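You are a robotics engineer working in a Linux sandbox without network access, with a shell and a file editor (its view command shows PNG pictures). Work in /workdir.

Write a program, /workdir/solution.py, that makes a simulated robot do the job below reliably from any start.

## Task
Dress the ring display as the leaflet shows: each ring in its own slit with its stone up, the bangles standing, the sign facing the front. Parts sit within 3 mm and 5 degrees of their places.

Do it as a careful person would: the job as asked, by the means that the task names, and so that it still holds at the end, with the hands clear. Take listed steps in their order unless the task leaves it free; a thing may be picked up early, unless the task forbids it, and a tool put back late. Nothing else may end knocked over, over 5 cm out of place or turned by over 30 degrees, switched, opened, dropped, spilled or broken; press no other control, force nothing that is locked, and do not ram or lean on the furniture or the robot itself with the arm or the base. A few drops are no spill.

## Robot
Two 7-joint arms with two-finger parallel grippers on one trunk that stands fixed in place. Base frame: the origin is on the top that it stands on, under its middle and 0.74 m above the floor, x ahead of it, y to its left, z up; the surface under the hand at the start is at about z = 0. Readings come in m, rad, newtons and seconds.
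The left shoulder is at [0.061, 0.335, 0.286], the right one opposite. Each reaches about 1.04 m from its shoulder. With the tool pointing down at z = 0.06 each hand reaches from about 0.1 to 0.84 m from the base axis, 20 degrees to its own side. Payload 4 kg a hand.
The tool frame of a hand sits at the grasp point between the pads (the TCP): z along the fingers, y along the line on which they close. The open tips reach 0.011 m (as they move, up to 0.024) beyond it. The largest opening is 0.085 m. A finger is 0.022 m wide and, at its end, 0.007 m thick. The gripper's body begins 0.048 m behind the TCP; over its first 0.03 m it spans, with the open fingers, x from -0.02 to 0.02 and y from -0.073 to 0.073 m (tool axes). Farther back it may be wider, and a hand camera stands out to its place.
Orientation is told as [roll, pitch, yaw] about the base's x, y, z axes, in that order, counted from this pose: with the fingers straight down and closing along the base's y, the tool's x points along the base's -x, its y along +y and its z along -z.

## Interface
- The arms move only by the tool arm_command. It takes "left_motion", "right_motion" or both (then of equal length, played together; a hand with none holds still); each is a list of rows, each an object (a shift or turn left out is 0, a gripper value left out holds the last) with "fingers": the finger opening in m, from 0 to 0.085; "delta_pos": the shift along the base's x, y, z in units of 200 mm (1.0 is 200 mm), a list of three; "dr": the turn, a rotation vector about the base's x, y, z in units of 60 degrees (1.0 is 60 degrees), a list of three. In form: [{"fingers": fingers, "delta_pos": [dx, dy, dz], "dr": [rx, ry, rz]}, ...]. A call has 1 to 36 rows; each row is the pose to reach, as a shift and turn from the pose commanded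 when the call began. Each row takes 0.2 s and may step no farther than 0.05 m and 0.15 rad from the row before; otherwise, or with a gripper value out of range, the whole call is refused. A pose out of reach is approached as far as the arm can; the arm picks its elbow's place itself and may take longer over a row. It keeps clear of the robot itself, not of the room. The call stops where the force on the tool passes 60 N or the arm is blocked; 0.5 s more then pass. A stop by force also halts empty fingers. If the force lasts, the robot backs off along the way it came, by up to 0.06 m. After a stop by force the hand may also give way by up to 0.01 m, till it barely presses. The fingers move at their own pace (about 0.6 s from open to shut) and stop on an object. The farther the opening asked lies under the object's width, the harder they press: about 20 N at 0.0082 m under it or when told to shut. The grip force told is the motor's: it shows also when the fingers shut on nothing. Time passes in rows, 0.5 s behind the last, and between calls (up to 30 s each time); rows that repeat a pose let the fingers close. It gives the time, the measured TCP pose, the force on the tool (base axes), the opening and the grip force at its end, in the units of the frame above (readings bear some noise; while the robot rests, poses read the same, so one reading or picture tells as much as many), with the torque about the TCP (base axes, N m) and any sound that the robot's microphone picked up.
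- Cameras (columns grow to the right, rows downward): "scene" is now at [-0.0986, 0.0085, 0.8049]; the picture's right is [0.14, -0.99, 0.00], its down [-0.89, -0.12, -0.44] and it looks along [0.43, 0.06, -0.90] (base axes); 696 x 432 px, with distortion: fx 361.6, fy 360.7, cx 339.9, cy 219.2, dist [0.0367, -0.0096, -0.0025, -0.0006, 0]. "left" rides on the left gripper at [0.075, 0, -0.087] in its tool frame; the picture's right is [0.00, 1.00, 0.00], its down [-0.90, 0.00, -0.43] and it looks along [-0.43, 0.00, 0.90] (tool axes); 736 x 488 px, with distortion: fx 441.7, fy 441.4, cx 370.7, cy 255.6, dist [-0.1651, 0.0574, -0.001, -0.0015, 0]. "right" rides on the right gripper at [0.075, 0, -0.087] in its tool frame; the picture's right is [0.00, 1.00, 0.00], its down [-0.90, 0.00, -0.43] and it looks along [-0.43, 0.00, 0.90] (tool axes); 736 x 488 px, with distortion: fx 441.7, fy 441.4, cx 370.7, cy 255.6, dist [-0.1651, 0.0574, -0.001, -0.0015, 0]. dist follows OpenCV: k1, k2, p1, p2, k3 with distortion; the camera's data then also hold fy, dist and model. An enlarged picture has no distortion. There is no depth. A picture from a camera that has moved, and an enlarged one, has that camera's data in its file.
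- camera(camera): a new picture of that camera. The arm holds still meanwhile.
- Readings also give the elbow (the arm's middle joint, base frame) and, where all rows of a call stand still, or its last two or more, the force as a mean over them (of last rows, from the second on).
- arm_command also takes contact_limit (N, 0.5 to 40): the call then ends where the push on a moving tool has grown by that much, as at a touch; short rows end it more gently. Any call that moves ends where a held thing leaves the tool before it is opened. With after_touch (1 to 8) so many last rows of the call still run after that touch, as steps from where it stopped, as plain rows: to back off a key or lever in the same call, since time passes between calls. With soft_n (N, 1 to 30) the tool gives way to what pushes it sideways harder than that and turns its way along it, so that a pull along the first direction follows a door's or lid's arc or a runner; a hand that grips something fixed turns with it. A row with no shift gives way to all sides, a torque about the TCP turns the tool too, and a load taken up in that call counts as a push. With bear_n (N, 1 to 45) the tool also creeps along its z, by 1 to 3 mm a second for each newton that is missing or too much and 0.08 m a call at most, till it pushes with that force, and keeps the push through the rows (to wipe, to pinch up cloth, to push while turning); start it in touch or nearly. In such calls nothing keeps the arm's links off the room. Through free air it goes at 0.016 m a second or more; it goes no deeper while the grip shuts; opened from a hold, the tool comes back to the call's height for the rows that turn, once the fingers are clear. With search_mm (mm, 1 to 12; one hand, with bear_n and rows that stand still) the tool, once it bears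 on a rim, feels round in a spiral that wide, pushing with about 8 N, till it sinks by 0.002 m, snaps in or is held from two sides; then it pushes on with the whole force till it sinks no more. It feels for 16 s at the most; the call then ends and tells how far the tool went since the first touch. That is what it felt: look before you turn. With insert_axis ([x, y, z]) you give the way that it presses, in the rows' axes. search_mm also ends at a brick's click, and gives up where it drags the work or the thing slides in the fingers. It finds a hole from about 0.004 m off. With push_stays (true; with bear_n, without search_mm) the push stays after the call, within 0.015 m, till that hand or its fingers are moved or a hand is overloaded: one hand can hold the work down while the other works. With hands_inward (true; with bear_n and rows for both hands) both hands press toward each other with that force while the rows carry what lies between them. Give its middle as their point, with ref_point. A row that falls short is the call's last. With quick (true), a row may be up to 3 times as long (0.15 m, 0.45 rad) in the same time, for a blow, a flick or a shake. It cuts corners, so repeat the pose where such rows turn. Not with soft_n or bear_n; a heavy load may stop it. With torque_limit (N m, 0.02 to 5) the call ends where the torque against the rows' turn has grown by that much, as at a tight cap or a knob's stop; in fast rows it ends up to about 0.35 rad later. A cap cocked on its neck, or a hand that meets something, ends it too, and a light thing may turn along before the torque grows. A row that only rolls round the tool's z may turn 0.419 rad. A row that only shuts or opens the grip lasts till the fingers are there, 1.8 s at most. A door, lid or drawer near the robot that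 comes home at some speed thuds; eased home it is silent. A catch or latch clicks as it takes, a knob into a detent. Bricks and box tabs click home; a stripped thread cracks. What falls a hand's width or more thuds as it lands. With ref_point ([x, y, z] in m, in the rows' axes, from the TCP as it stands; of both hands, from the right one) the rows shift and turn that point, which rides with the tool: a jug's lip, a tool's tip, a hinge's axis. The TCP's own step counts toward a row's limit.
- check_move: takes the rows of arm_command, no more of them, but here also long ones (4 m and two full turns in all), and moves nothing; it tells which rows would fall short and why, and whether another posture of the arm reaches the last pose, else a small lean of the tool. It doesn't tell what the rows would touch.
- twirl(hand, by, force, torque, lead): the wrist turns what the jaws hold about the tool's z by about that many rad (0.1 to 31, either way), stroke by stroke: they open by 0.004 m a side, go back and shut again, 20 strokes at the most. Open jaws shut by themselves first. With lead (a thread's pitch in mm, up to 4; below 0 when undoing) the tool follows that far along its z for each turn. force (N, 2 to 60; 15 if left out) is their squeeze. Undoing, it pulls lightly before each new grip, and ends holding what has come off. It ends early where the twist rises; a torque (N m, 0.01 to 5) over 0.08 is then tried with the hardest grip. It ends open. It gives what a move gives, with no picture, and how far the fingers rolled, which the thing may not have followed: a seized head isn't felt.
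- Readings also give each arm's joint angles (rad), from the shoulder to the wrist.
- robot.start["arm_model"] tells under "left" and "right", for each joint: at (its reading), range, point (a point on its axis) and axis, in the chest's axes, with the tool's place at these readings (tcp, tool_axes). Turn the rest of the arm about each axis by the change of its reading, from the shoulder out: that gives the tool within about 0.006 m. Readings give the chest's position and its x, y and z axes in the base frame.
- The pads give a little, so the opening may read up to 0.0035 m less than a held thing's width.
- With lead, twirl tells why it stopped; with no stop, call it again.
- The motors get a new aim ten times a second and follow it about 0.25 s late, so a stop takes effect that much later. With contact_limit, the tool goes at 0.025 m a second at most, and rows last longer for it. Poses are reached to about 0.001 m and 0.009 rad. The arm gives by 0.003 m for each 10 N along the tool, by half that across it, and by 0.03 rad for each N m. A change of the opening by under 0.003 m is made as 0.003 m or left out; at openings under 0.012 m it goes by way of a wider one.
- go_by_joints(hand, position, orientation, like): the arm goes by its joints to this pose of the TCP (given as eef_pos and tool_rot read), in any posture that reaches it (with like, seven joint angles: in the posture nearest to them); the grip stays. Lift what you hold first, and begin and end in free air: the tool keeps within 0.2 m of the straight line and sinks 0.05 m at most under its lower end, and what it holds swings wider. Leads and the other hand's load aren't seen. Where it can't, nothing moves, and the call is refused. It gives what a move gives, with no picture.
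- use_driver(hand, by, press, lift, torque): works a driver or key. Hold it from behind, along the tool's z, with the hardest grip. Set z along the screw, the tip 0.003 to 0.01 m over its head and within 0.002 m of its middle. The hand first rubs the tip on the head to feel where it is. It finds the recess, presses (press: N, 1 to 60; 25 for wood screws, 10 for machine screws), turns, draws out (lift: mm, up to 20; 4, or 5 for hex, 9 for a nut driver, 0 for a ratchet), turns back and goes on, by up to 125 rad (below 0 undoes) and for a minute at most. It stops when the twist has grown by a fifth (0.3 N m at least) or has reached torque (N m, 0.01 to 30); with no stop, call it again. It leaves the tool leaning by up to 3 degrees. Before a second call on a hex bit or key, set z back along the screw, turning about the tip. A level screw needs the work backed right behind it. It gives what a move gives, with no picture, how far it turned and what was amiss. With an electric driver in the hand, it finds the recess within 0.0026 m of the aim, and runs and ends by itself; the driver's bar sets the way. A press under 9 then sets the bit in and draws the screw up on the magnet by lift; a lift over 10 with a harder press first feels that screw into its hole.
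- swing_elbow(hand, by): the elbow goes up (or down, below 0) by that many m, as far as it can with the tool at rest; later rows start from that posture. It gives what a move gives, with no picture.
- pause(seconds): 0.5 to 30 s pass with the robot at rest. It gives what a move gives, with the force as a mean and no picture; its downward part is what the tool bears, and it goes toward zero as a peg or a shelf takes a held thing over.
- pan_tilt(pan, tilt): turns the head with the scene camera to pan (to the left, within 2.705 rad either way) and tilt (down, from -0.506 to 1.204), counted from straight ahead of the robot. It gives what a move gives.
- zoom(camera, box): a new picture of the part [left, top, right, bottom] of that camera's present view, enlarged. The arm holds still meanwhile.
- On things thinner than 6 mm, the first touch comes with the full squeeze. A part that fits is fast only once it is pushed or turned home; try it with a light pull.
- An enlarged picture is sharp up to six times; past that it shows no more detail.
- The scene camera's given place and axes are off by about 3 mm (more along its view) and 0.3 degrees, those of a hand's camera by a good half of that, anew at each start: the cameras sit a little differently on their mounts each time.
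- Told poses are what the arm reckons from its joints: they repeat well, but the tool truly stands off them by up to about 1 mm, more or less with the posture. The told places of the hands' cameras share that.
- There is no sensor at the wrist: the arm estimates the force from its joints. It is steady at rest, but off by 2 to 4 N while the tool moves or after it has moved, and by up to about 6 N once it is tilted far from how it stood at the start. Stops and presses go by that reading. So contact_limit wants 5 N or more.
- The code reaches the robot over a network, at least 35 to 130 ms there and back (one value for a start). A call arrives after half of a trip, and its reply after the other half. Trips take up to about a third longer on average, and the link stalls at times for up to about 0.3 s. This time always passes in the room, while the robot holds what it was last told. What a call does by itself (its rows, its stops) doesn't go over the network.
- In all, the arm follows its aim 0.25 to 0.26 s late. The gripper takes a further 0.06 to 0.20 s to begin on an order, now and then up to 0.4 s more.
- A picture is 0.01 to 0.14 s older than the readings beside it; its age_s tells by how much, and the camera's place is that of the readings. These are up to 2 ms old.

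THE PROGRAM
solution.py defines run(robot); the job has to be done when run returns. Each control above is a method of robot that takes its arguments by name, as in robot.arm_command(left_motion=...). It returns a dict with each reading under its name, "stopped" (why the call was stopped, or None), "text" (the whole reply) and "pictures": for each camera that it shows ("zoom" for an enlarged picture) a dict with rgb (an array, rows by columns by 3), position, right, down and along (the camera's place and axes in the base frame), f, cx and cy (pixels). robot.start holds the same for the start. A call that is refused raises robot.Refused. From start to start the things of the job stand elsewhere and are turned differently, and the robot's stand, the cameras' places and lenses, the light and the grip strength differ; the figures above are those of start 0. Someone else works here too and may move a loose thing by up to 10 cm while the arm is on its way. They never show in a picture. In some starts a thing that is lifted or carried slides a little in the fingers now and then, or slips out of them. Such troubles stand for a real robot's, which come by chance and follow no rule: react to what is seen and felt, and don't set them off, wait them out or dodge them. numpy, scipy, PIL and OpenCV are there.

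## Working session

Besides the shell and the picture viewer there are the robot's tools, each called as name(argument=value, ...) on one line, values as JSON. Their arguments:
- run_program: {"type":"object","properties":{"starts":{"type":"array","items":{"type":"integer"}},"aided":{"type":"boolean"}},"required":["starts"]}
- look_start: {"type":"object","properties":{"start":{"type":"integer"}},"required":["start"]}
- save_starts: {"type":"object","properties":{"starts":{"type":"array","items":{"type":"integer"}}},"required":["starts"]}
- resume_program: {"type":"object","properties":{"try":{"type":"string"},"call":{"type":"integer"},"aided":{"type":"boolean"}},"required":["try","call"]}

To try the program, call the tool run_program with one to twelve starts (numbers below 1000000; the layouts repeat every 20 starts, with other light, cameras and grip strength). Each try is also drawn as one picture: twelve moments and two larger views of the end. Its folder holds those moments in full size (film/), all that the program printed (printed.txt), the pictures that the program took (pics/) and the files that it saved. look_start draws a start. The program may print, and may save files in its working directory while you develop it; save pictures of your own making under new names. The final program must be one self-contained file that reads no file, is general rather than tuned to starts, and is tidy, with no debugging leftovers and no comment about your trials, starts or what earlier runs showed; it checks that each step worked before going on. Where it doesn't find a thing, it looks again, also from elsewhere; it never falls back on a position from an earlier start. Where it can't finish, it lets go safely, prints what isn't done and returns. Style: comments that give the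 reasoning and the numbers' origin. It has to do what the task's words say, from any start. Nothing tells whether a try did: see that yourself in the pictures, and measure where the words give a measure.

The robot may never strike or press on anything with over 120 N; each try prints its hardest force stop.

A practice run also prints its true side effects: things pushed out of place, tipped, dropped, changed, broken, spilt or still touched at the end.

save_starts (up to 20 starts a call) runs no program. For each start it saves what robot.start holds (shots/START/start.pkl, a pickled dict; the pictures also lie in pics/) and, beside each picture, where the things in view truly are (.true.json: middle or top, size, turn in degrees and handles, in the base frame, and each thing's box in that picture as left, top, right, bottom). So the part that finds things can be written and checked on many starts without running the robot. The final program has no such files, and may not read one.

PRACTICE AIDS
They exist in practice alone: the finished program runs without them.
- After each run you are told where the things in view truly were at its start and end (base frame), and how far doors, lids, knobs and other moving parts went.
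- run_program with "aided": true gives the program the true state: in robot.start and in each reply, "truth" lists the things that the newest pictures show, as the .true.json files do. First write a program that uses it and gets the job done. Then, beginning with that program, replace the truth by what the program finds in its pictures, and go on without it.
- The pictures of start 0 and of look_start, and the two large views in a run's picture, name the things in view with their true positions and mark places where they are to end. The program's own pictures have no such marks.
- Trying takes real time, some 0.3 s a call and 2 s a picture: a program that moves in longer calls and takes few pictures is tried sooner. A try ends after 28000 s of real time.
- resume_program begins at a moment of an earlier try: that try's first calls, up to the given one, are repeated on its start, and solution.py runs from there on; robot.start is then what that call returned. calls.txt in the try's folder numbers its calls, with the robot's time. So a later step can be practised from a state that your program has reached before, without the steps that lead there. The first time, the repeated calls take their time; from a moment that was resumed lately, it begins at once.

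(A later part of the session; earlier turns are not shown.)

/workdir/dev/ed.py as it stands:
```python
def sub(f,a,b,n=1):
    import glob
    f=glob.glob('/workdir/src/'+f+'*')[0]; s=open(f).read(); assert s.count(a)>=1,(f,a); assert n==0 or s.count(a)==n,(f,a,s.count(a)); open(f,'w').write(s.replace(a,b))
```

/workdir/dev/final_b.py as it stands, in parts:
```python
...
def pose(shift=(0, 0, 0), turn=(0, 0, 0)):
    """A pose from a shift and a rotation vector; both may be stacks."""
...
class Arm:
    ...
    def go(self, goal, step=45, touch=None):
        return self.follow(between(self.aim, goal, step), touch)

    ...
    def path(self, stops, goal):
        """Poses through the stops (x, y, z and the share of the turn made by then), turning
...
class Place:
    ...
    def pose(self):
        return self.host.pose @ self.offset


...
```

```bash
cd /workdir && python - <<'E'
import sys; sys.path.insert(0,'dev')
from ed import sub
sub('90', """            # Unless they stay on the ground, they ride up over the edge of a flat part.
            back = 0.7 * swing_out if grip.flat else swing_out + 0.5
            arm.go(arm.aim @ pose(((inv(arm.aim) @ arm.pose)[2, 3] - back) * Z))
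""", """            arm.go(arm.aim @ pose(((inv(arm.aim) @ arm.pose)[2, 3] - swing_out - 0.5) * Z))
""")
E
dev/mk.sh final; diff solution.py dev/final_b.py && echo same; ls src; cat src/5*; cat dev/hook.py; cat dev/mk.sh
```

```text
2000 solution.py
same
00_head.py
10_geometry.py
20_shapes.py
30_vision.py
40_gripper.py
50_arm.py
60_parts.py
70_table.py
80_planner.py
90_job.py
# ---------------------------------------------------------------- arms

# From the robot's arm model: the two long links, and the wrist's place in the tool frame.
UPPER_ARM, FOREARM, WRIST = 420.8, 314.3, np.array([0, 0, -309.5])
# The elbow's limits keep the wrist between 245 and 735 from the shoulder.
NEAREST, FARTHEST = 255, 718
WRIST_BEND = 2.04
HUB = (330, 0)      # well within the reach of both arms
# The left tool's place and the joint angles, with the elbow straight up; the right arm mirrors
# them. Parked, an arm is out of the way of the other one and of the scene camera.
READY = (380, 220, 280), (0.33, 0.1, 0, 1.83, 0, 1.21, -0.33)
PARKED = (240, 430, 480), (-0.51, -0.22, 0, 1.49, 0, 1.87, 0.51)


class Arm:
    def __init__(self, robot, side):
        self.robot, self.side = robot, side
        self.shoulder = np.array([60., 330 if side == "left" else -330, 286])
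        self.bias = np.zeros(3)     # brings this arm's readings into agreement with the stand's pose
        self.parked = False
        self.white = None           # the deck's colour in this hand's camera, once that is calibrated
        self.load = self.hold = None    # the part in the fingers, and its pose in the tool frame
        self.shut_at = 0            # the opening at which they took it
        self.failed = []            # tool poses that did not work out
        self.read(robot.start)
        self.aim = self.pose        # the commanded pose, from which rows are counted
        self.mount = inv(self.pose) @ told_camera(robot.start["pictures"][side])

    def read(self, reply):
        turn = Rotation.from_euler("xyz", reply[self.side + "_tool_rot"]).as_rotvec()
        self.pose = pose(np.array(reply[self.side + "_eef_pos"]) * 1000 + self.bias, turn) @ DOWN
        self.gap = reply[self.side + "_finger_gap"] * 1000
        self.force = np.array(reply[self.side + "_wrist_force"])
        self.elbow = np.array(reply[self.side + "_elbow"]) * 1000
        self.twist = np.pi - np.sign(self.shoulder[1]) * reply[self.side + "_joint angles"][6]
        if self.load:
            self.load.pose = self.pose @ self.hold

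    def shift(self, by):
        """Take the tool to stand elsewhere than its readings say."""
        self.bias, self.pose, self.aim = self.bias + by, nudged(self.pose, by), nudged(self.aim, by)

    def body(self, tools):
        """The boxes of the hand and its load at each of the tool poses."""
        parts = [placed_boxes(tools @ self.hold, self.load.shape.solids)] if self.load else []
        return np.concatenate([placed_boxes(tools, hand_boxes(self.gap))] + parts, axis=-3)

    def rows(self, poses):
        rows, last = [], np.zeros(3)
        for shift, turn in zip((poses - self.aim)[:, :3, 3], rotvec(poses @ inv(self.aim))):
            # A turn has to count on past half a circle, not jump to the other sense.
            last = min(turn, turn - 2 * np.pi * unit(turn), key=lambda option: norm(option - last))
            rows.append({"delta_pos": (shift / 200).tolist(), "dr": (last / (60 * DEG)).tolist()})
        return rows

    def call(self, control, **arguments):
        reply = control(**arguments)
        self.read(reply)
        return reply["stopped"]

    def command(self, rows, **options):
        return self.call(self.robot.arm_command, **{self.side + "_motion": rows}, **options)

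    def station(self, which):
        (x, y, z), _ = which
        return pose((x, y * np.sign(self.shoulder[1]), z), np.pi * Z) @ DOWN

    def go_by_joints(self, station):
        """On the way to its parking place the upper arm passes the vertical, where a straight
        path may flip the shoulder over. A way by the joints cannot."""
        goal = self.station(station)
        stopped = self.call(self.robot.go_by_joints, hand=self.side, position=(goal[:3, 3] / 1000).tolist(),
                            orientation=[0, 0, np.pi], like=list(station[1]))
        self.aim, self.parked = self.pose, station is PARKED and not stopped
        if stopped:
            raise Trouble(f"the {self.side} arm stopped short: {stopped}")

    def journey(self, poses):
        """Follow a long way. Left to itself, the elbow wanders sideways, and there is a wall."""
        for leg in np.array_split(poses, len(poses) // 15 + 1):
            sideways = unit(np.cross(apply(self.pose, WRIST[None])[0] - self.shoulder, Z))
            if abs((self.elbow - self.shoulder) @ sideways) > 70:
                with suppress(Trouble):
                    self.read(self.robot.swing_elbow(hand=self.side, by=0.3))
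            self.follow(leg)

    def follow(self, poses, touch=None):
        """Pass through the poses. Returns whether a touch of that many N ended it early."""
        options = {"contact_limit": touch} if touch else {}
        while len(poses):
            leg, poses = poses[:36], poses[36:]
            stopped = self.command(self.rows(leg), **options)
            if stopped and "left the tool" in stopped and not self.load:
                # The robot tells of a slip that the shut fingers have shown already.
                self.aim = self.pose
                return self.follow(np.vstack([between(self.aim, leg[0]), leg[1:], poses]), touch)
            touched = bool(stopped) and "as much as was asked" in stopped
            distance, angle = apart(leg[-1], self.pose)
            lost = touched or stopped or distance > (4 if touch else 2.5) or angle > 2 * DEG
            if touched:
                # The commanded pose stays on the line, as far along as the tool got.
                way = between(self.aim, leg[-1], 0.1)
                self.aim = way[apart(way, self.pose)[0].argmin()]
            elif lost:
                self.aim = self.pose
            else:
                # The tool scatters about the commanded pose, so a reading corrects that only in part.
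                share, end = 0 if touch else 0.25, leg[-1]
                self.aim = nudged(end, share * (self.pose - end)[:3, 3], share * rotvec(self.pose @ inv(end)))
            if self.load and (self.gap < self.shut_at / 2 or stopped and "left the tool" in stopped):
                part, self.load = self.load, None
                part.lose()
                raise Trouble(f"the {part.name} slipped out of the fingers")
            if touched:
                return True
            if lost:
                self.failed.append(leg[-1])
                raise Trouble(f"the {self.side} arm stopped short: {stopped or 'out of reach'}")
        return False

    def go(self, goal, step=45, touch=None):
        return self.follow(between(self.aim, goal, step), touch)

    def trim(self, goal, touch):
        """At long reach the arm stops short by more than its usual scatter; make up for that."""
        if apart(goal, self.pose)[0] > 0.8:
            self.aim = nudged(self.aim, (self.pose - self.aim)[:3, 3])
            self.go(goal, 2, touch)

    def fingers(self, *gaps):
        if self.command([{"fingers": float(np.clip(gap, 0, OPEN)) / 1000} for gap in gaps]):
            self.aim = self.pose    # After a stop the arm may have backed off.

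    def picture(self):
        # The arm creeps on by some tenths of a mm after a move.
        self.read(self.robot.pause(seconds=0.5))
        return self.robot.camera(camera=self.side)["pictures"][self.side]

    def view(self, picture, fingers=False):
        view = View.of(picture, self.pose @ self.mount)
        view.white = self.white
        if not fingers:
            for hull in finger_hulls(self.gap):
                view.blank(apply(self.pose, hull), 1)
        return view

    def look(self):
        return self.view(self.picture())

    def calibrate(self, picture):
        """Correct the camera's place on the tool by where the open fingers show. That puts
        its error near zero just where it matters, between the fingertips."""
        found = fit(finger_outline(self.gap), [self.view(picture, True)], self.pose, 2.5, 0.01 * DEG, tries=60)
        if found.quality > 0.55:
            self.mount = inv(found.pose) @ self.pose @ self.mount
        return found.quality > 0.55

    def posture(self, tools):
        """For tool poses, with the elbow up: the room left to the reach's limits in mm, and
        the last joint's angle, which cannot pass through 0."""
        out = tools[:, :3, :3] @ WRIST + tools[:, :3, 3] - self.shoulder
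        span = norm(out, axis=1, keepdims=True)
        ahead = (span ** 2 + UPPER_ARM ** 2 - FOREARM ** 2) / (2 * span)
        up = unit(Z - unit(out) * unit(out)[:, 2:])
        elbow = ahead * unit(out) + np.sqrt(np.maximum(UPPER_ARM ** 2 - ahead ** 2, 0)) * up
        hinge = np.cross(out - elbow, tools[:, :3, 2])
        bend = angle_between(out - elbow, tools[:, :3, 2])
        room = np.min([span[:, 0] - NEAREST, FARTHEST - span[:, 0], 200 * (WRIST_BEND - bend)], 0)
        twist = np.arctan2(-np.sum(hinge * tools[:, :3, 0], 1), np.sum(hinge * tools[:, :3, 1], 1))
        return room, twist % (2 * np.pi)

    def effort(self, tools):
        """What speaks against tool poses: nearness to the arm's limits, and earlier failures.
        The arm moves its elbow as it likes, which shifts the last joint by up to 0.35 rad."""
        room, twist = self.posture(tools)
        ease = np.minimum(room, 100 * (np.pi - abs(twist - np.pi) - 0.35))
        cost = np.where(ease > 0, np.maximum(50 - ease, 0) / 8 + 0.3 * abs(twist - np.pi), np.inf)
        for failure in self.failed:
            distance, angle = apart(failure, tools)
            cost += 5 * np.exp(-(distance / 50) ** 2 - (angle / (25 * DEG)) ** 2)
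        return cost

    def pulled_into_reach(self, tools):
        """A path's poses, shifted level so that the wrist is neither too near nor too far."""
        out = tools[:, :3, :3] @ WRIST + tools[:, :3, 3] - self.shoulder
        radius, span = norm(out[:, :2], axis=1), norm(out, axis=1)
        near, far = (np.sqrt(np.maximum(limit ** 2 - out[:, 2] ** 2, 0))
                     for limit in (min(NEAREST, *span[[0, -1]]), max(FARTHEST, *span[[0, -1]])))
        # Close over the shoulder the first joint would have to whip round.
        wanted = np.clip(radius, np.maximum(near, min(215, *radius[[0, -1]])), far)
        return nudged(tools, out * (1, 1, 0) * (wanted / radius - 1)[:, None])

    def path(self, stops, goal):
        """Poses through the stops (x, y, z and the share of the turn made by then), turning
        to the goal the way round that the last joint allows."""
        leans = [swing(-Z, end[:3, 2]) for end in (self.aim, goal)]
        yaws = [rotvec(pose(turn=-lean) @ end @ DOWN)[2] for lean, end in zip(leans, (self.aim, goal))]

        def poses_for(yaw):
            angle = abs(yaw) + norm(leans[1] - leans[0])
            legs = [np.linspace(a, b, int(max(norm(b[:3] - a[:3]) / 14, angle * (b - a)[3] / 0.06)) + 1, False)
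                    for a, b in zip(stops, stops[1:])]
            places, share = np.split(np.vstack(legs + [stops[-1]]), [3], axis=1)
            return self.pulled_into_reach(pose(places, leans[0] + share * (leans[1] - leans[0]))
                                          @ pose(turn=Z * (yaws[0] + share * yaw)) @ DOWN)

        short = (yaws[1] - yaws[0] + np.pi) % (2 * np.pi) - np.pi
        twist = np.unwrap(self.posture(poses_for(short))[1])
        twist += 2 * np.pi * round((self.twist - twist[0]) / (2 * np.pi))
        return poses_for(short - 2 * np.pi * np.floor(twist[-1] / (2 * np.pi)))[1:]

    def route(self, goal, obstacles):
        """The lowest way to the goal that keeps the hand and its load clear of the obstacles:
        straight, else over them, else by way of the hub, where there is room to turn."""
        ends = np.array([self.aim, goal])
        clear_ends = clearance(self.body(ends), obstacles, 13)
        start, end = ends[:, :3, 3]
        for lift, detour in sorted(itertools.product((0, 15, 30, 50, 75, 110, 160, 230), (False, True)),
                                   key=lambda way: way[0] + 70 * way[1]):
            first, last = np.maximum((start[2], end[2]), min(start[2], end[2]) + lift)
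            middle = [(*HUB, first, 0), (*HUB, last, 1)] if detour else []
            poses = self.path(np.array([(*start, 0), (*start[:2], first, 0), *middle,
                                        (*end[:2], last, 1), (*end, 1)]), goal)
            # The hand may start and end close to things, but must gain room as it leaves them.
            from_ends = norm(poses[:, None, :2, 3] - ends[:, :2, 3], axis=2)
            wanted = np.minimum((clear_ends - 1 + 0.1 * from_ends).min(1), 12)
            if (clearance(self.body(poses), obstacles, 13) >= wanted).all():
                poses = thinned(self.aim, poses)
                if self.reaches(poses):
                    return poses
        return None

    def reaches(self, poses):
        """Whether the robot itself expects to get through the poses."""
        picked = poses[np.linspace(0, len(poses) - 1, min(len(poses), 36)).round().astype(int)]
        reply = self.robot.check_move(**{self.side + "_motion": self.rows(picked)})
        return "fall short" not in reply["text"]


def thinned(start, poses):
    """As few of the poses as the limits of a row allow. The arm cuts corners, so these come twice."""
    kept, skipped = [start], []
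    for one, following in zip(poses, poses[1:]):
        skipped.append(one[:3, 3])
        distance, angle = apart(kept[-1], following)
        heading = unit((following - kept[-1])[:3, 3])
        aside = norm(np.cross(np.array(skipped) - kept[-1][:3, 3], heading), axis=1).max()
        if distance > 45 or angle > 0.13 or aside > 2:
            corner = angle_between((one - kept[-1])[:3, 3], (following - one)[:3, 3]) > 45 * DEG
            kept.extend(list(between(kept[-1], one)) + [one] * int(corner))
            skipped = []
    return np.array(kept[1:] + list(between(kept[-1], poses[-1])))




# ---- development only
import pickle as _pk, time as _tm, traceback as _tb
_EV = []
class _Rec:
    def __init__(s, robot): s._r = robot; s.start = robot.start; s.Refused = robot.Refused; s.t = 0; s.n = 0; s.truth = None; s.f = open('log.pkls', 'wb'); s.add(('start', {}, robot.start))
    def add(s, x): _pk.dump(x, s.f); s.n += 1
    def __getattr__(s, name):
        def call(**kw):
            try: r = getattr(s._r, name)(**kw)
            except s.Refused as e:
                s.add((name, kw, 'REFUSED ' + str(e))); _note('REFUSED', name, e); raise
            if name == 'camera': s.truth = r.get('truth')
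            q = dict(r); s.t = r.get('time', s.t)
            q['pictures'] = {k: dict(p, rgb=cv2.imencode('.png', p['rgb'])[1]) for k, p in (r.get('pictures') or {}).items() if name in ('camera', 'zoom')}
            s.add((name, kw, q))
            if name == 'swing_elbow': _note('  swing', r['text'][:0], r[kw['hand'] + '_elbow'])
            if name == 'check_move' and 'fall short' in r['text']: _note('  check:', r['text'][:260].replace('\n', ' '))
            return r
        return call
def _sh(T): return 'None' if T is None else '(%.1f %.1f %.1f|%.1f %.1f %.1f)' % (*T[:3, 3], *Rotation.from_matrix(T[:3, :3]).as_euler('xyz', True))
def _note(*a): _EV.append('%4d %6.1f ' % (_REC.n - 1 + _BASE, _REC.t) + ' '.join(map(str, a))); open('events.txt', 'a').write(_EV[-1] + '\n')
def _wrap(cls, name, after=None, before=None):
    f = getattr(cls, name)
    def g(self, *a, **k):
        b = before(self, *a, **k) if before else None
        if isinstance(b, str): _note(b)
        try: r = f(self, *a, **k)
        except Trouble as e:
            if not hasattr(e, 'told'): e.told = 1; _note('TROUBLE', e)
            raise
        if after:
            try: m = after(self, r, b, *a, **k)
            except Exception as e: m = 'HOOK ' + name + ' ' + repr(e)
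            if m: _note(m)
        return r
    setattr(cls, name, g)
_fit = fit; _FITS = []
def fit(shape, views, guesses, *a, **k):
    r = _fit(shape, views, guesses, *a, **k); _FITS.append(r); return r
_q = lambda i=-1: 'q%.2f c%.2f s%.2f' % (_FITS[i].quality, _FITS[i].coverage, _FITS[i].score)
def _rel(part):
    if part.pose is None or part.place.host.pose is None: return ''
    d = inv(part.alike(part.place.pose)) @ part.pose
    return 'off ' + _sh(d) if norm(d[:3, 3]) < 30 else ''
def _tr(p):
    tr = _REC.truth
    if not tr or p.pose is None: return ''
    tr = tr['things'] if isinstance(tr, dict) else tr
    key = {'frame': 'frame', 'pad': 'ring pad', 'block': 'block', 'sign': 'sign'}.get(p.name, p.name.split()[0] + ' ')
    c = apply(p.pose, p.shape.bounds.mean(0)[None])[0]
    b = min([x for x in tr if key in x['name']] or [None], key=lambda x: x and norm(np.array(x['centre']) * 1000 - c))
    return 'T %s tilt %s' % ((np.array(b['centre']) * 1000).round().astype(int), b['tilt']) if b else 'T unseen'
_J = []
_wrap(Job, 'run', before=lambda s: _J.append(s))
_wrap(Planner, 'plan', after=lambda s, pl, b, p: 'NO PLAN ' + p.name if not pl else '%s %s %s %s w%.0f c%.1f C%.0f tool %s -> %s %s' % ('PUT' if pl.arm.load else 'TAKE', p.name, _sh(p.pose), pl.arm.side, pl.grip.width, pl.grip.cost, pl.cost, _sh(p.pose @ pl.grip.tool @ DOWN), _sh(pl.goal @ pl.grip.tool @ DOWN), ('HANDOVER ' + _sh(pl.goal @ pl.next_grip.tool @ DOWN) if pl.next_grip else '' if pl.place is p.place else 'REFUGE')))
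_wrap(Job, 'anchor', after=lambda s, r, b, arm, *a: '  anchor %s %s %s bias %s' % (arm.side, r, _q(), arm.bias.round(1)))
def _mine(p, n=3):
    k = [f for f in _FITS[-n:] if f.pose is p.pose]
    F = _FITS[-n:] if n else []
    if len(F) > 3: F = [F[0], max(F[1:], key=lambda f: f.score + 9 * (norm(f.pose[:3, 3] - p.pose[:3, 3]) < 1e-6))]
    return ' / '.join(('*' if norm(f.pose[:3, 3] - p.pose[:3, 3]) < 1e-6 else '') + 'q%.2f c%.2f s%.2f' % (f.quality, f.coverage, f.score) for f in F)
_wrap(Job, "see", before=lambda s, *a, **k: len(_FITS), after=lambda s, r, b, arm, p, vs, *a, **k: '  see %s %s %s m%.2f %s%s %s' % (p.name, _sh(p.pose), _mine(p, len(_FITS) - b), max(p.match(v, p.pose) for v in vs), 'DONE ' * int(p.done), _rel(p), _tr(p)))
_wrap(Job, 'see_host', before=lambda s, arm, h, v: h.pose, after=lambda s, r, b, arm, h, v: '  host d %s %s' % (_sh(inv(b) @ h.pose), _q()) if h is not s.table.stand else None)
_wrap(Job, 'see_load', before=lambda s, arm, v: (arm.hold, len(_FITS)), after=lambda s, r, b, arm, v: '  load d %s %s %s' % (_sh(inv(b[0]) @ arm.hold), _mine(arm.load, len(_FITS) - b[1]), _rel(arm.load)) + _tr(arm.load))
_wrap(Job, 'grasp', before=lambda s, arm, p, g, t: t, after=lambda s, r, b, arm, p, g, t: '  grasp gap %.1f err %s' % (arm.gap, _sh(inv(b) @ arm.pose)))
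_wrap(Job, 'set_down', before=lambda s, a: 'SET DOWN'); _wrap(Job, 'search_from', after=lambda s, r, b, x, y: 'SEARCHED %.0f %.0f lost %s' % (x, y, [p.name for p in s.table.parts if p.pose is None]))
_wrap(Job, 'release', before=lambda s, arm: '  release %s F %s' % (_rel(arm.load), arm.force))
_wrap(Arm, 'go_by_joints'); _wrap(Job, 'travel'); _wrap(Job, 'park'); _wrap(Job, 'put'); _wrap(Job, 'step')
_wrap(Arm, 'follow', after=lambda s, r, b, *a, **k: '  touch F %s %s' % (s.force, _rel(s.load) if s.load else '') if r else None)
_wrap(Arm, 'calibrate', after=lambda s, r, b, p: '  calibrate %s %s %s' % (s.side, _q(), s.mount[:3, 3].round(2)))
_wrap(Table, 'survey', before=lambda s: [p.pose for p in s.parts], after=lambda s, r, b: 'SURVEY ' + _sh(s.stand.pose) + ' ' + '; '.join('%s %s' % (p.name, _sh(p.pose)) for p, o in zip(s.parts, b) if p.pose is None or p.pose is not o))
_wrap(Part, 'lose', before=lambda s: '  lose %s %s' % (s.name, ' / '.join('q%.2f c%.2f v%.2f' % (f.quality, f.coverage, f.evenness) for f in _FITS[-2:])))
_AF = 'bias mount parked hold failed aim shut_at white'.split()
_STATES = {}
def _save(J):
    import copy
    T = J.table
    _STATES[_REC.n - 1 + _BASE] = copy.deepcopy(dict(table={k: v for k, v in vars(T).items() if k in ()}, things=[{k: v for k, v in vars(t).items() if k in 'pose done last missed tries daring'.split()} for t in [T.stand, T.leaflet, T.basket] + T.parts],
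        arms=[dict({k: v for k, v in vars(a).items() if k in _AF}, load=T.parts.index(a.load) if a.load else None) for a in J.arms]))
def _restore(J, st):
    T = J.table; vars(T).update(st['table'])
    for t, d in zip([T.stand, T.leaflet, T.basket] + T.parts, st['things']): vars(t).update(d)
    for a, d in zip(J.arms, st['arms']):
        vars(a).update(d); a.load = None if d['load'] is None else T.parts[d['load']]; a.read(_REC.start)
_wrap(Job, 'step', before=lambda s, p: _save(s))
_RESUME, _BASE = globals().get('_RESUME'), globals().get('_BASE', 0)
if _RESUME and _RESUME != "none":
    import base64 as _b64
    Job.insist = (lambda f: lambda s, a, *r: True if (a.__name__ == 'calibrate' or not getattr(s, 'began', 0) and not setattr(s, 'began', 1)) else f(s, a, *r))(Job.insist)
    _wrap(Job, '__init__', after=lambda s, r, b, rb: _restore(s, _pk.loads(_b64.b64decode(_RESUME))))
_pr = print
def print(*a):
    if not str(a[0]).startswith('Setback'): _pr(*a)
    elif _tb.format_exc().rstrip().split('\n')[-1].find('Trouble') < 0: _pr(*a); _note(_tb.format_exc())
def _limit(s, p):
    if _REC.t > globals().get('_TMAX', 1300): raise SystemError('time')
_wrap(Job, 'step', before=_limit)
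_run = globals().get('experiment', run)
def run(robot):
    global _REC
    np.set_printoptions(precision=1, suppress=True, linewidth=200)
    _REC = _Rec(robot); t = _tm.time(); open('events.txt', 'w')
    if _RESUME:
        _REC.start = dict(robot.pause(seconds=0.5), pictures={k: robot.camera(camera=k)['pictures'][k] for k in ('left', 'right')}); _REC.f = open('log.pkls', 'wb'); _REC.n = 0; _REC.add(('start', {}, _REC.start)); globals()['_BASE'] += 3
    try: _run(_REC)
    except Exception as e: _note(_tb.format_exc()); print('CRASH', repr(e))
    finally:
        _note('END real %.0f cpu %.0f' % (_tm.time() - t, _tm.process_time()))
        _REC.f.close(); _pk.dump((_BASE, _STATES), open('states.pkl', 'wb'))
#!/bin/bash
# mk.sh [extra.py|-] [run call]  builds solution.py with the recorder (and a saved state); mk.sh final builds the plain file
cd /workdir
if [ "$1" = final ]; then cat src/[0-9]*.py > solution.py; else
 cat src/[0-9]*.py > solution.py
 [ -n "$1" -a "$1" != - ] && cat $1 >> solution.py
 [ -n "$2" ] && python - $2 $3 >> solution.py <<'P'
import sys,pickle,glob,base64
b,S=pickle.load(open(glob.glob(f'/workdir/runs/{sys.argv[1]}*/states.pkl')[0],'rb')); c=int(sys.argv[2])
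if c not in S: print(list(S),file=sys.stderr)
print('\n_RESUME, _BASE = %r, %d'%(base64.b64encode(pickle.dumps(S[c])),c))
P
 cat dev/hook.py >> solution.py
fi
python -m py_compile solution.py && wc -l solution.py
```

```bash
cd /workdir && cat src/80*; cat runs/037*/printed.txt | tail -5; tail -60 runs/037*/events.txt | cut -c1-200
```

```text
# ---------------------------------------------------------------- choosing grips

DETOUR = 14     # the cost of having to take a part twice; a plain grip and put cost about 3


@dataclass
class Plan:
    """How an arm takes a part and where it brings it: to a place, or to the other hand's grip."""
    arm: Arm
    grip: Grip
    goal: np.ndarray        # the part's pose there
    cost: float
    place: Place = None
    next_grip: Grip = None


def hand_room(tools, gap, obstacles):
    """The room round a hand at these poses. It is taken 2 mm back, since it may well end
    near the ground, but not near a wall."""
    return clearance(placed_boxes(tools @ pose(-2 * Z), hand_boxes(gap)), obstacles, 5)


def opening(tool, width, obstacles):
    """As wide an opening round a part as its neighbours allow."""
    gaps = [min(width + 2 * spare, OPEN) for spare in (6, 5, 4, 3, 2)]
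    rooms = [hand_room(tool[None], gap, obstacles)[0] for gap in gaps]
    return next(gap for gap, room in zip(gaps, rooms) if room > min(2.5, rooms[-1] - 0.4))


class Planner:
    def __init__(self, table, arms):
        self.table, self.arms = table, arms

    def rate(self, part, poses, grips, steepest=45 * DEG):
        """The cost of each arm's holding the part at each pose by each grip; inf where it cannot."""
        tools = (poses[:, None] @ np.array([grip.tool for grip in grips])).reshape(-1, 4, 4)
        widths = np.tile([grip.width for grip in grips], len(poses))
        lean = angle_between(tools[:, :3, 2], -Z)
        costs = np.full((len(self.arms), len(tools)), np.inf)
        upright = lean < steepest
        if upright.any():
            costs[:, upright] = [arm.effort(tools[upright]) + (lean[upright] / (15 * DEG)) ** 2 for arm in self.arms]
        obstacles, possible = self.table.obstacles(part), np.isfinite(costs).any(0)
        for width in set(widths[possible]):
            which = possible & (widths == width)
            room = hand_room(tools[which], width + 4, obstacles)
            costs[:, which] += np.where(room > 1 - part.daring, 1.5 * (5 - room), np.inf)
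        return costs.reshape(len(self.arms), len(poses), len(grips))

    def plan(self, part):
        """The best way on for a part: to its place, else to the other hand, else to a refuge, else None."""
        holding = [arm.load is part for arm in self.arms]
        if any(holding):
            arm = self.arms[holding.index(True)]
            grips, taking = [Grip(inv(arm.hold), arm.gap)], np.where(holding, 0, np.inf)[:, None]
        else:
            grips = [self.table.suited(part, grip) for grip in part.kind.grips]
            # An arm that is at work goes on, unless the other does clearly better.
            taking = (self.rate(part, part.pose[None], grips)[:, 0] + [grip.cost for grip in grips]
                      + [[2 * arm.parked] for arm in self.arms])
            best = np.argsort(taking.min(0))[:min(np.isfinite(taking).any(0).sum(), 80)]
            grips, taking = [grips[index] for index in best], taking[:, best]
        if not grips:
            return None
        plans = [self.direct(part, grips, taking, [part.place])] if self.table.ready(part) else []
        if plans and plans[0] and plans[0].cost < DETOUR:
            return plans[0]
        if plans:
            plans.append(self.handover(part, grips, taking))
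        plans.append(self.direct(part, grips, taking, self.refuges(part)))
        return min(filter(None, plans), key=lambda plan: plan.cost, default=None)

    def direct(self, part, grips, taking, places):
        if not places:
            return None
        turns = part.kind.turns
        goals = np.vstack([nudged(place.pose, place.drop * Z) @ turns for place in places])
        costs = self.rate(part, goals, grips) + taking[:, None]
        costs += np.repeat([place.cost for place in places], len(turns))[:, None]
        # A bangle keeps the side up that it came with, if that is easy.
        costs += np.minimum(angle_between(goals[:, :3, 2], Z) / (4 * DEG), 3)[:, None]
        if np.isinf(costs).all():
            return None
        arm, goal, grip = np.unravel_index(costs.argmin(), costs.shape)
        return Plan(self.arms[arm], grips[grip], goals[goal], costs.min(), places[goal // len(turns)])

    def handover(self, part, grips, taking):
        seconds = [grip for grip in part.kind.grips if not grip.flat and grip.cost < 8]
        goals = nudged(part.place.pose, part.place.drop * Z) @ part.kind.turns
        putting = self.rate(part, goals, seconds).min(1) + [grip.cost for grip in seconds]
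        ways = [np.array([grip.tool[:3, 2] for grip in some]) for some in (grips, seconds)]
        # The hands meet in a V of about a right angle.
        spread = (angle_between(ways[0][:, None], ways[1]) - np.pi / 2) / (30 * DEG)
        costs = taking[:, :, None] + putting[::-1, None] + np.where(abs(spread) < 1, 2 * spread ** 2, np.inf)
        for rank in np.argsort(costs, axis=None)[:min(np.isfinite(costs).sum(), 300)]:
            giver, first, second = np.unravel_index(rank, costs.shape)
            meeting = self.meeting(part, giver, grips[first], seconds[second])
            if meeting is not None:
                return Plan(self.arms[giver], grips[first], meeting, costs.flat[rank] + DETOUR, None, seconds[second])
        return None

    def meeting(self, part, giver, first, second):
        """A pose in the air at which one hand can take the part from the other, or None.
        The hands form a V, each leaning toward its own side."""
        ways = first.tool[:3, 2], second.tool[:3, 2]
        hands = [placed_boxes(grip.tool, hand_boxes(grip.width + 9)) for grip in (first, second)]
        if clearance(hands[0][None], hands[1], 5)[0] < 2.5:
            return None
        up, left = -unit(ways[0] + ways[1]), unit(ways[1] - ways[0]) * np.sign(self.arms[giver].shoulder[1])
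        level = np.eye(4)
        level[:3, :3] = [np.cross(left, up), left, up]
        poses = np.array([pose((x, y, z), turn * DEG * Z) @ level for x in (260, 310, 360) for y in (-70, 0, 70)
                          for z in (90, 120, 160, 200) for turn in (-25, 0, 25)])
        costs = self.rate(part, poses, [first, second], 65 * DEG)
        costs = costs[giver, :, 0] + costs[1 - giver, :, 1] + poses[:, 2, 3] / 40
        # Both hands need room to come and go.
        obstacles = self.table.obstacles(part)
        for grip in (first, second):
            costs[clearance(placed_boxes(poses @ grip.tool, hand_boxes(OPEN)), obstacles, 20) < 15] = np.inf
        return poses[costs.argmin()] if np.isfinite(costs).any() else None

    def open_spots(self, part):
        """The points on the felt that have most room round them."""
        spots = apply(self.table.stand.pose, grid(range(-50, 101, 25), range(-300, 301, 25), [FELT]))
        room = clearance(placed_boxes(pose(spots + 3 * Z), box(1, 1, 1)[None]), self.table.clutter(part), 110)
        room -= 0.03 * norm(spots[:, :2] - HUB, axis=1)
        return spots[np.argsort(-room)[:3]]

    def refuges(self, part):
        """Where a part can wait: in a free slot of its holder, or lying in the open on the felt."""
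        stand = self.table.stand
        slots = [replace(seat, cost=DETOUR) for seat in self.table.seats(part)
                 if seat.host is stand and part.kind.homes and seat is not part.place]
        spots = [inv(stand.pose) @ pose(spot) @ rest for spot in self.open_spots(part) for rest in part.kind.rests]
        return slots + [Place(stand, spot, cost=2 * DETOUR) for spot in spots
                        if self.table.vacant(part, stand.pose @ spot)]
['the fingers did not shut on the sign as they should', 'the sign slipped out of the fingers', 'the fingers did not shut on the sign as they should', 'the fingers did not shut on the sign as they should', 'the fingers did not shut on the sign as they should', 'l ok', 'the fingers did not shut on the sign as they should', 'the fingers did not shut on the sign as they should', 'the sign slipped out of the fingers', 'the fingers did not shut on the sign as they should', 'the fingers did not shut on the sign as they should', 'r ok']
 165 1069.6     cmd 6  gap 81.6 tips z [8.2 8.4] aimz 28.9 z 20.8 F [-1.9  1.1 -1.1] stopped in row 6 (right hand):
 165 1069.6   touch F [-1.9  1.1 -1.1] 
 166 1070.4     cmd 1  gap 81.6 tips z [10.9 10.9] aimz 20.8 z 23.4 F [-2.9  1.4 -4.2] 
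 167 1072.0     cmd 1 0.0 gap 0.0 tips z [11. 11.] aimz 23.9 z 35.2 F [-0.6  0.  -1.5] stopped in row 1 (right hand):
 168 1073.5     cmd 1 0.0836 gap 83.6 tips z [22.3 23. ] aimz 35.2 z 34.4 F [-1.1 -0.5 -2.2] 
 169 1074.7 TROUBLE the fingers did not shut on the sign as they should
 174 1077.9   anchor right True q0.70 c0.13 s0.05 bias [-0.2 -0.3 -0.9]
 174 1077.9   see sign (341.6 227.4 9.7|142.5 89.9 -42.4) q0.35 c0.57 s0.01 / *q0.58 c0.62 s0.16 m0.55  T [342 227  11] tilt 90
 176 1079.8     cmd 3  gap 83.6 tips z [15.  15.2] aimz 112.0 z 26.9 F [-0.3  1.7 -2.3] 
 178 1080.8   see sign (341.4 227.3 9.2|58.3 89.8 -126.5) q0.59 c1.31 s0.38 / *q0.61 c1.20 s0.36 m0.61  T [342 227  11] tilt 90
 179 1082.9     cmd 5  gap 84.0 tips z [8.1 8.3] aimz 27.9 z 19.8 F [-0.7  0.5  0.7] 
 180 1084.2     cmd 1  gap 80.8 tips z [9.7 9.9] aimz 18.3 z 22.7 F [-1.  -1.3 -2.3] 
 181 1086.7     cmd 1 0.0 gap 0.0 tips z [10.4 10.5] aimz 23.0 z 34.7 F [-0.7 -4.7 15.7] 
 182 1088.5     cmd 1 0.0836 gap 84.0 tips z [22.5 23.2] aimz 23.0 z 34.5 F [-1.4 -0.7 -2.7] 
 183 1089.7 TROUBLE the fingers did not shut on the sign as they should
 192 1105.2   anchor left False q0.43 c0.03 s0.01 bias [-0.1 -0.4  0.1]
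 192 1105.2   see sign (340.9 218.7 9.6|87.5 89.5 -97.7) q0.47 c0.72 s0.11 / *q0.67 c0.72 s0.25 m0.63  T [341 219  11] tilt 90
 194 1107.1     cmd 3  gap 85.3 tips z [16.2 16.4] aimz 111.1 z 27.4 F [-0.5  0.4 -0.8] 
 196 1108.2   see sign (340.9 218.8 9.8|128.5 89.6 -56.7) q0.62 c1.42 s0.45 / *q0.61 c1.43 s0.45 m0.83  T [341 219  11] tilt 90
 197 1110.4     cmd 5  gap 85.3 tips z [8.8 8.8] aimz 27.1 z 19.9 F [ 0.7  0.1 -0.2] stopped in row 5 (left hand): 
 197 1110.4   touch F [ 0.7  0.1 -0.2] 
 198 1111.2     cmd 1  gap 85.3 tips z [11.3 11.7] aimz 19.8 z 22.6 F [-0.6 -0.8 -0.8] 
 199 1112.6     cmd 1 0.0 gap 74.8 tips z [ 9.8 10. ] aimz 22.6 z 24.9 F [-3.5  0.2  4.2] 
 199 1112.6   grasp gap 74.8 err (-0.5 0.7 -1.0|0.1 -0.0 0.0)
 200 1114.0     cmd 4  gap 74.8 tips z [21.3 21.5] aimz 22.6 z 36.4 F [ 0.4  0.  -0.8] 
 201 1115.1   lose sign q0.62 c1.42 v1.00 / q0.61 c1.43 v1.00
 201 1115.1 TROUBLE the sign slipped out of the fingers
 214 1122.7 SURVEY (268.0 0.0 24.1|0.0 0.0 0.0) sign (344.8 215.1 20.9|7.1 71.9 -172.5)
 220 1139.6   anchor left True q0.74 c0.10 s0.04 bias [-0.  -0.5  0.1]
 220 1139.6   see sign (345.6 218.3 9.6|-129.9 89.6 44.9) q0.54 c0.73 s0.13 / *q0.59 c0.64 s0.18 m0.16  T [346 218  11] tilt 90
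 224 1142.3   see sign (345.7 218.2 9.4|-135.3 89.6 39.6) q0.61 c1.33 s0.41 / *q0.62 c1.22 s0.39 m0.53  T [346 218  11] tilt 90
 225 1146.6     cmd 16  gap 82.8 tips z [8.5 8.7] aimz 49.6 z 20.7 F [-3.   0.6  5.7] 
 226 1147.3     cmd 1  gap 82.4 tips z [11.5 11.7] aimz 18.7 z 23.8 F [ 0.1 -0.1 -0.6] 
 227 1152.9     cmd 1 0.0 gap 0.0 tips z [10.9 10.9] aimz 23.7 z 35.1 F [-0.9  0.5 27.4] 
 228 1154.9     cmd 1 0.0824 gap 82.4 tips z [22.3 22. ] aimz 23.7 z 34.4 F [-0.7 -0.1  0.2] 
 229 1156.1 TROUBLE the fingers did not shut on the sign as they should
 238 1169.6   anchor right True q0.70 c0.16 s0.07 bias [ 0.1 -0.4 -0.8]
 238 1169.6   see sign (341.8 215.8 9.5|176.5 89.2 -9.4) q0.58 c0.70 s0.19 / *q0.56 c0.67 s0.17 m0.51  T [346 215  11] tilt 90
 240 1171.5     cmd 3  gap 84.0 tips z [16.5 16.2] aimz 112.5 z 28.0 F [-2.5 -0.9 -0.6] 
 242 1172.5   see sign (345.8 215.3 9.6|-151.2 89.9 23.0) q0.62 c1.13 s0.36 / *q0.59 c1.24 s0.34 m0.62  T [346 215  11] tilt 90
 243 1174.9     cmd 6  gap 84.0 tips z [8. 8.] aimz 28.4 z 19.6 F [-3.7  0.3 -0.2] 
 244 1176.1     cmd 1  gap 82.0 tips z [10.6 10.8] aimz 18.1 z 23.1 F [-1.8  2.2 -2.8] 
 245 1177.8     cmd 1 0.0 gap 0.0 tips z [10.4 10.5] aimz 23.0 z 34.7 F [-0.9 -5.  15.4] 
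 246 1180.2     cmd 1 0.084 gap 84.4 tips z [23.5 23.8] aimz 23.0 z 35.1 F [-0.2  1.4 -3.1] 
 247 1181.3 TROUBLE the fingers did not shut on the sign as they should
 252 1186.6   anchor right True q0.79 c0.10 s0.05 bias [ 0.1 -0.8 -0.8]
 252 1186.6   see sign (345.2 207.8 9.6|-86.1 89.4 88.2) q0.64 c0.60 s0.18 / *q0.59 c0.72 s0.20 m0.71  T [345 208  11] tilt 90
 254 1189.0   swing  [0.212, -0.0449, 0.5561]
 255 1190.2     cmd 3  gap 84.4 tips z [15.9 16.1] aimz 111.3 z 27.4 F [-2.   0.7 -1. ] 
 257 1191.2   see sign (345.4 207.6 9.4|-149.2 89.8 25.3) q0.59 c1.43 s0.41 / *q0.59 c1.43 s0.40 m0.80  T [345 208  11] tilt 90
 258 1193.4     cmd 5  gap 84.8 tips z [8.2 8.2] aimz 27.3 z 19.5 F [-1.9  0.1  1.6] 
 259 1194.1     cmd 1  gap 84.8 tips z [9.9 9.9] aimz 17.9 z 21.2 F [-1.6  1.  -2.4] 
 260 1195.8     cmd 1 0.0 gap 74.8 tips z [8.5 8.5] aimz 21.8 z 23.5 F [-1.6  1.7  0.8] 
 260 1195.8   grasp gap 74.8 err (0.1 0.1 0.4|0.0 -0.1 -0.1)
 261 1197.1     cmd 4  gap 74.8 tips z [21.4 21.3] aimz 21.8 z 36.3 F [-2.2  1.  -3.7] 
 267 1208.3     cmd 15  gap 74.8 tips z [8.5 8.5] aimz 58.1 z 23.5 F [-2.1  0.8  0.3] stopped in row 14 (right hand)
 267 1208.3   touch F [-2.1  0.8  0.3] 
 267 1208.3   release  F [-2.1  0.8  0.3]
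 268 1211.4     cmd 6 0.085 gap 85.3 tips z [13.4 13.4] aimz 23.5 z 24.4 F [-1.7  0.7 -2. ] 
 269 1212.6 END real 370 cpu 49
```

```bash
cd /workdir && cat src/40_gripper.py; grep -n "cmd\|grasp\|TROUBLE\|HAND" runs/036*/events.txt | cut -c1-150 | head -90
```

```text
# ---------------------------------------------------------------- gripper

OPEN = 85
DOWN = pose(turn=np.pi * Y)     # fingers down, closing along y, the camera toward the robot

# Tool frame: the body, its flange, the cable plug, the two cameras and the wrist.
HAND_BOXES = np.array([box(20, 42, (-95, -48)), box(36, 36, (-355, -95)), box((-60, -35), 16, (-125, -80)),
                       box((55, 98), 19, (-117, -78)), box((35, 78), 47, (-165, -130))])


def tip(gap):
    """How far the fingertips reach beyond the TCP: they swing on links 57.5 long."""
    return np.sqrt(57.5 ** 2 - (gap / 2 - 5.7) ** 2) - 33


def mirrored(boxes):
    return np.array(list(boxes) + [np.sort(a_box * (1, -1, 1), axis=0) for a_box in boxes])


def finger_boxes(gap):
    """Both fingers: the pad, its backing, and the links, which widen toward the body."""
    y, z = gap / 2, tip(gap)
    return mirrored([box(11, (y, y + 7.4), (z - 38, z)),
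                     box(8, (y + 7, y + 13.5), (z - 42, z - 6)),
                     box(14, (y, y + 22), (z - 50, z - 34)),
                     box(15, (y, y + 33), (z - 62, z - 42)),
                     box(17, (y, y + 45 - gap / 6), (z - 75, z - 54)),
                     box(20, (12, 66 + gap / 12), (-85, -48 - gap / 20))])


def hand_boxes(gap):
    return np.vstack([finger_boxes(gap), HAND_BOXES])


def finger_hulls(gap):
    """Points whose convex hulls cover the fingers. The pads' tips are rounded, radius 4.5."""
    boxes = finger_boxes(gap)
    pads = boxes[:, 1, 2] == tip(gap)
    return [corners(a_box) for a_box in boxes[~pads]] + [
        np.vstack([corners(pad + [(inset, 0, 0), (-inset, 0, -back)]) for inset, back in ((0, 4), (1.2, 1.2), (4, 0))])
        for pad in boxes[pads]]


def finger_outline(gap):
    """The edges of the pads that stand against the background in the hand's own camera."""
    inner, outer, end, edges = gap / 2 - 0.15, gap / 2 + 6.5, tip(gap), []
    for side in (1, -1):
        # The tip's corner is rounded.
        right, left = sorted((side * (inner + 1.3), side * (outer - 1)))
        edges += [line((6.5, right, end - 4.5), (6.5, left, end - 4.5), 0.5, 4.5),
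                  line((11, side * outer, end - 12), (11, side * outer, end - 4), 2),
                  line((-10.6, side * inner, end - 30), (-10.6, side * inner, end - 5), 2),
                  line((-7, side * inner, end), (7, side * inner, end), 1.5)]
    return Shape(edges, finger_boxes(gap), opaque=())


6:  37  891.0 TAKE sign (340.6 247.5 19.6|6.1 71.9 -171.4) right w70 c0.0 C15 tool (345.3 247.7 27.0|0.0 -0.0 -177.5) -> (356.5 62.5 93.3|-0.2 -36.0 6
10:  47  904.3     cmd 16  gap 81.6 tips z [8.  8.1] aimz 49.7 z 20.6 F [-0.8 -0.1  0.1] stopped in row 16 (right hand)
12:  48  905.1     cmd 1  gap 81.6 tips z [11.7 11.7] aimz 20.6 z 24.3 F [-1.4 -0.3 -4.7] 
13:  49  907.2     cmd 1 0.0 gap 0.0 tips z [10.4 10.5] aimz 25.4 z 34.7 F [-5.  -6.8 10.5] 
14:  50  909.0     cmd 1 0.0836 gap 84.0 tips z [22.4 22.8] aimz 25.4 z 34.2 F [-2.3 -0.7 -2. ] 
15:  51  910.2 TROUBLE the fingers did not shut on the sign as they should
16:  51  910.2 TAKE sign (340.7 250.8 9.4|-61.3 89.8 115.3) right w70 c0.0 C17 tool (345.6 250.5 25.5|0.0 0.0 -3.5) -> (360.0 55.1 207.9|-0.0 45.0 -90
20:  60  922.0     cmd 3  gap 84.0 tips z [16.1 16.4] aimz 112.6 z 27.9 F [-1.9 -0.8 -1.1] 
22:  63  925.8     cmd 6  gap 81.2 tips z [8.3 8.1] aimz 28.3 z 20.9 F [-0.9  0.6  0.2] stopped in row 6 (right hand):
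24:  64  926.6     cmd 1  gap 81.2 tips z [12.3 12.3] aimz 20.9 z 25.0 F [-1.7 -0.9 -3.9] 
25:  65  928.3     cmd 1 0.0 gap 70.0 tips z [9.3 9.1] aimz 25.9 z 25.7 F [-1.4  1.3 -2.3] 
26:  65  928.3   grasp gap 70.0 err (-0.2 -0.1 -0.2|-0.1 0.1 0.1)
27:  66  929.6     cmd 4  gap 70.0 tips z [23.3 23.1] aimz 25.9 z 39.7 F [-2.  -1.  -4.5] 
28:  67  930.6 PUT sign (340.2 244.4 45.6|135.7 89.7 -47.5) right w70 c0.0 C14 tool (345.4 244.2 61.8|-0.3 -0.0 -3.2) -> (360.0 54.9 207.7|-0.0 45.1 -
30:  69  931.8 TROUBLE the sign slipped out of the fingers
32:  83  943.5 TAKE sign (339.1 228.9 21.1|-18.0 73.0 161.3) left w70 c0.0 C17 tool (343.9 228.9 28.6|-0.0 -0.0 179.3) -> (360.0 78.3 93.1|0.6 -36.9 -
36:  94  966.0     cmd 16  gap 82.8 tips z [9.  8.8] aimz 50.5 z 21.0 F [-2.  -1.2  3.5] 
37:  95  966.8     cmd 1  gap 82.4 tips z [13.9 13.5] aimz 18.7 z 26.0 F [-0.5  0.2 -0.2] 
38:  96  969.0     cmd 1 0.0 gap 38.4 tips z [11.  10.2] aimz 25.8 z 33.5 F [-0.9 13.5 20.1] 
39:  97  971.9     cmd 1 0.0824 gap 82.8 tips z [24.9 23.2] aimz 25.8 z 36.2 F [-0.2 -0.2 -0.8] 
40:  98  973.0 TROUBLE the fingers did not shut on the sign as they should
41:  98  973.0 TAKE sign (339.4 230.9 9.7|-132.8 89.7 42.7) right w70 c0.0 C19 tool (344.4 230.5 25.5|0.0 -0.0 -4.5) -> (360.0 55.3 207.6|0.0 45.1 -90
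44: 108  990.9 TROUBLE the sign is not where it was
47: 123 1005.8 TAKE sign (339.5 205.6 21.8|-11.8 71.5 167.3) right w70 c0.0 C19 tool (344.3 205.5 29.2|-0.0 -0.0 179.2) -> (356.5 62.5 93.3|0.5 -36.0 
51: 134 1031.5     cmd 17  gap 82.8 tips z [8.2 8.4] aimz 50.9 z 20.3 F [-2.5 -0.9  2.6] 
52: 135 1033.1     cmd 1  gap 82.0 tips z [11.7 11.8] aimz 18.7 z 24.1 F [-1.9 -0.7 -2.6] 
53: 136 1034.5     cmd 1 0.0 gap 18.0 tips z [11.1 11.2] aimz 24.8 z 35.5 F [-3.1 -1.7 13.8] 
54: 137 1036.3     cmd 1 0.0824 gap 82.8 tips z [23.6 23.6] aimz 24.8 z 35.6 F [ 0.   1.5 -2.8] 
55: 138 1037.5 TROUBLE the fingers did not shut on the sign as they should
56: 138 1037.5 TAKE sign (338.5 208.2 9.4|3.3 90.0 179.0) right w70 c0.0 C17 tool (343.5 207.8 25.5|-0.0 0.0 -4.4) -> (360.0 55.1 207.8|0.0 45.0 -90.0
61: 148 1050.6     cmd 3  gap 82.8 tips z [16.3 16.4] aimz 112.4 z 28.4 F [ 0.5  1.2 -0.4] 
63: 151 1053.7     cmd 5  gap 83.2 tips z [8.6 8.4] aimz 28.3 z 20.4 F [-1.1 -1.4  2.9] 
64: 152 1054.5     cmd 1  gap 82.8 tips z [13.2 13.2] aimz 18.6 z 25.2 F [-2.6 -0.8 -4.7] 
65: 153 1056.2     cmd 1 0.0 gap 70.0 tips z [9.4 9.4] aimz 25.3 z 25.8 F [-2.1 -0.1 -3.6] 
66: 153 1056.2   grasp gap 70.0 err (0.2 0.1 -0.4|-0.0 0.0 0.3)
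67: 154 1057.5     cmd 4  gap 70.0 tips z [23.4 23.4] aimz 25.3 z 39.8 F [-2.   0.3 -4.5] 
68: 155 1058.5 PUT sign (338.3 202.9 45.7|133.2 89.6 -51.8) right w70 c0.0 C14 tool (343.1 202.6 61.7|-0.1 -0.0 -4.9) -> (360.0 55.2 207.9|-0.0 45.1 -
73: 170 1076.6 TROUBLE the sign is not where it was
74: 170 1076.6 PUT sign (359.8 69.5 198.8|-0.3 44.6 89.8) right w70 c0.0 C14 tool (360.0 55.0 207.6|0.0 45.2 -90.1) -> (360.2 55.5 208.9|-0.2 44.9 -90
78: 182 1092.2 TROUBLE the left arm stopped short: stopped (right hand): the held thing left the tool; the commanded pose is now the measured one
79: 182 1092.2 PUT sign (360.2 70.5 200.0|-0.3 45.1 89.8) right w70 c0.0 C14 tool (360.4 56.0 209.0|-0.1 44.7 -90.1) -> (360.2 55.5 209.0|-0.2 44.9 -9
81: 187 1097.1 TROUBLE the sign slipped out of the fingers
88: 214 1135.2     cmd 2  gap 85.3 tips z [31.8 31.7] aimz 110.7 z 42.8 F [ 0.2  0.4 -0.4] 
90: 217 1138.5     cmd 5  gap 85.6 tips z [24.4 23.7] aimz 42.9 z 35.0 F [0.  1.  3.3] 
91: 218 1139.2     cmd 1  gap 85.3 tips z [29.3 29. ] aimz 33.2 z 40.2 F [-0.9 -0.7  1.1] 
92: 219 1140.9     cmd 1 0.0 gap 74.8 tips z [24.7 24.7] aimz 39.5 z 39.7 F [-0.5  0.3  0.7] 
93: 219 1140.9   grasp gap 74.8 err (-0.1 -0.8 -0.2|0.0 0.3 -0.1)
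95: 227 1150.4     cmd 3  gap 74.8 tips z [21.2 21. ] aimz 46.5 z 36.1 F [-1.5  0.  -0.6] 
98: 230 1153.6     cmd 3  gap 74.8 tips z [13.  12.6] aimz 36.3 z 27.8 F [-1.2 -0.8 -0.4] 
99: 231 1155.2     cmd 5  gap 74.8 tips z [9.3 8.5] aimz 27.9 z 23.9 F [ 0.7 -0.7  1.3] stopped in row 5 (left hand): 
102: 232 1157.5     cmd 6 0.085 gap 84.8 tips z [13.1 12.2] aimz 23.8 z 23.9 F [ 0.8 -0.4  0.8] 
105: 235 1159.7 TAKE sign (342.9 249.5 9.6|144.1 89.7 -36.1) right w70 c0.0 C19 tool (347.9 249.5 25.5|-0.0 -0.0 -0.2) -> (360.0 55.2 207.7|-0.0 45.1 
109: 248 1183.2     cmd 3  gap 82.4 tips z [16.4 16.6] aimz 112.2 z 28.7 F [-0.6 -2.4 -1.1] 
111: 251 1186.4     cmd 5  gap 82.4 tips z [8.4 8.4] aimz 28.7 z 20.6 F [-3.3  0.9  1.5] 
112: 252 1187.1     cmd 1  gap 82.4 tips z [13.7 13.7] aimz 18.7 z 25.9 F [-1.3  0.6 -3.2] 
113: 253 1189.5     cmd 1 0.0 gap 0.0 tips z [10.6 10.6] aimz 25.5 z 34.8 F [0.1 0.  8.9] 
114: 254 1191.2     cmd 1 0.0824 gap 82.4 tips z [22.9 22.1] aimz 25.5 z 34.7 F [-1.2  1.3 -1.1] 
115: 255 1192.4 TROUBLE the fingers did not shut on the sign as they should
116: 255 1192.4 TAKE sign (343.3 249.4 9.5|-109.7 89.9 70.1) right w70 c0.0 C22 tool (348.3 249.4 25.5|0.0 -0.0 -0.2) -> (360.0 55.1 207.8|0.0 45.0 -9
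119: 260 1195.4 TROUBLE the sign is not where it was
121: 274 1208.0 TAKE sign (345.3 265.9 9.2|40.0 88.0 -140.0) left w70 c0.0 C21 tool (350.3 265.9 25.5|0.0 -0.0 -180.0) -> (360.0 14.9 98.2|-0.0 -44.2 
124: 282 1226.7     cmd 3  gap 82.0 tips z [17.6 17.4] aimz 112.4 z 29.9 F [ 0.3  0.7 -0.8] 
126: 285 1230.4     cmd 6  gap 82.0 tips z [8.6 8.6] aimz 29.9 z 21.0 F [-0.6 -1.1  0.7] stopped in row 6 (left hand): 
128: 286 1231.2     cmd 1  gap 82.0 tips z [12.7 12.5] aimz 21.0 z 25.0 F [-1.  -0.3 -0.2] 
129: 287 1232.8     cmd 1 0.0 gap 70.0 tips z [8.8 8.8] aimz 25.4 z 25.3 F [ 0.8 -1.4 -0.2] 
130: 287 1232.8   grasp gap 70.0 err (-0.0 -0.0 0.2|-0.0 -0.1 -0.1)
131: 288 1234.2     cmd 4  gap 70.0 tips z [23.2 23.2] aimz 25.4 z 39.7 F [-0.4  0.3 -2.2] 
132: 289 1235.1 PUT sign (343.9 266.0 45.8|-170.5 89.3 9.4) left w70 c0.0 C14 tool (348.8 266.0 61.6|0.0 0.0 179.9) -> (360.0 14.7 97.5|-0.0 -45.3 -90
139: 311 1262.3   grasp gap 2.7 err (0.3 -0.0 -0.9|0.1 0.3 0.0)
```

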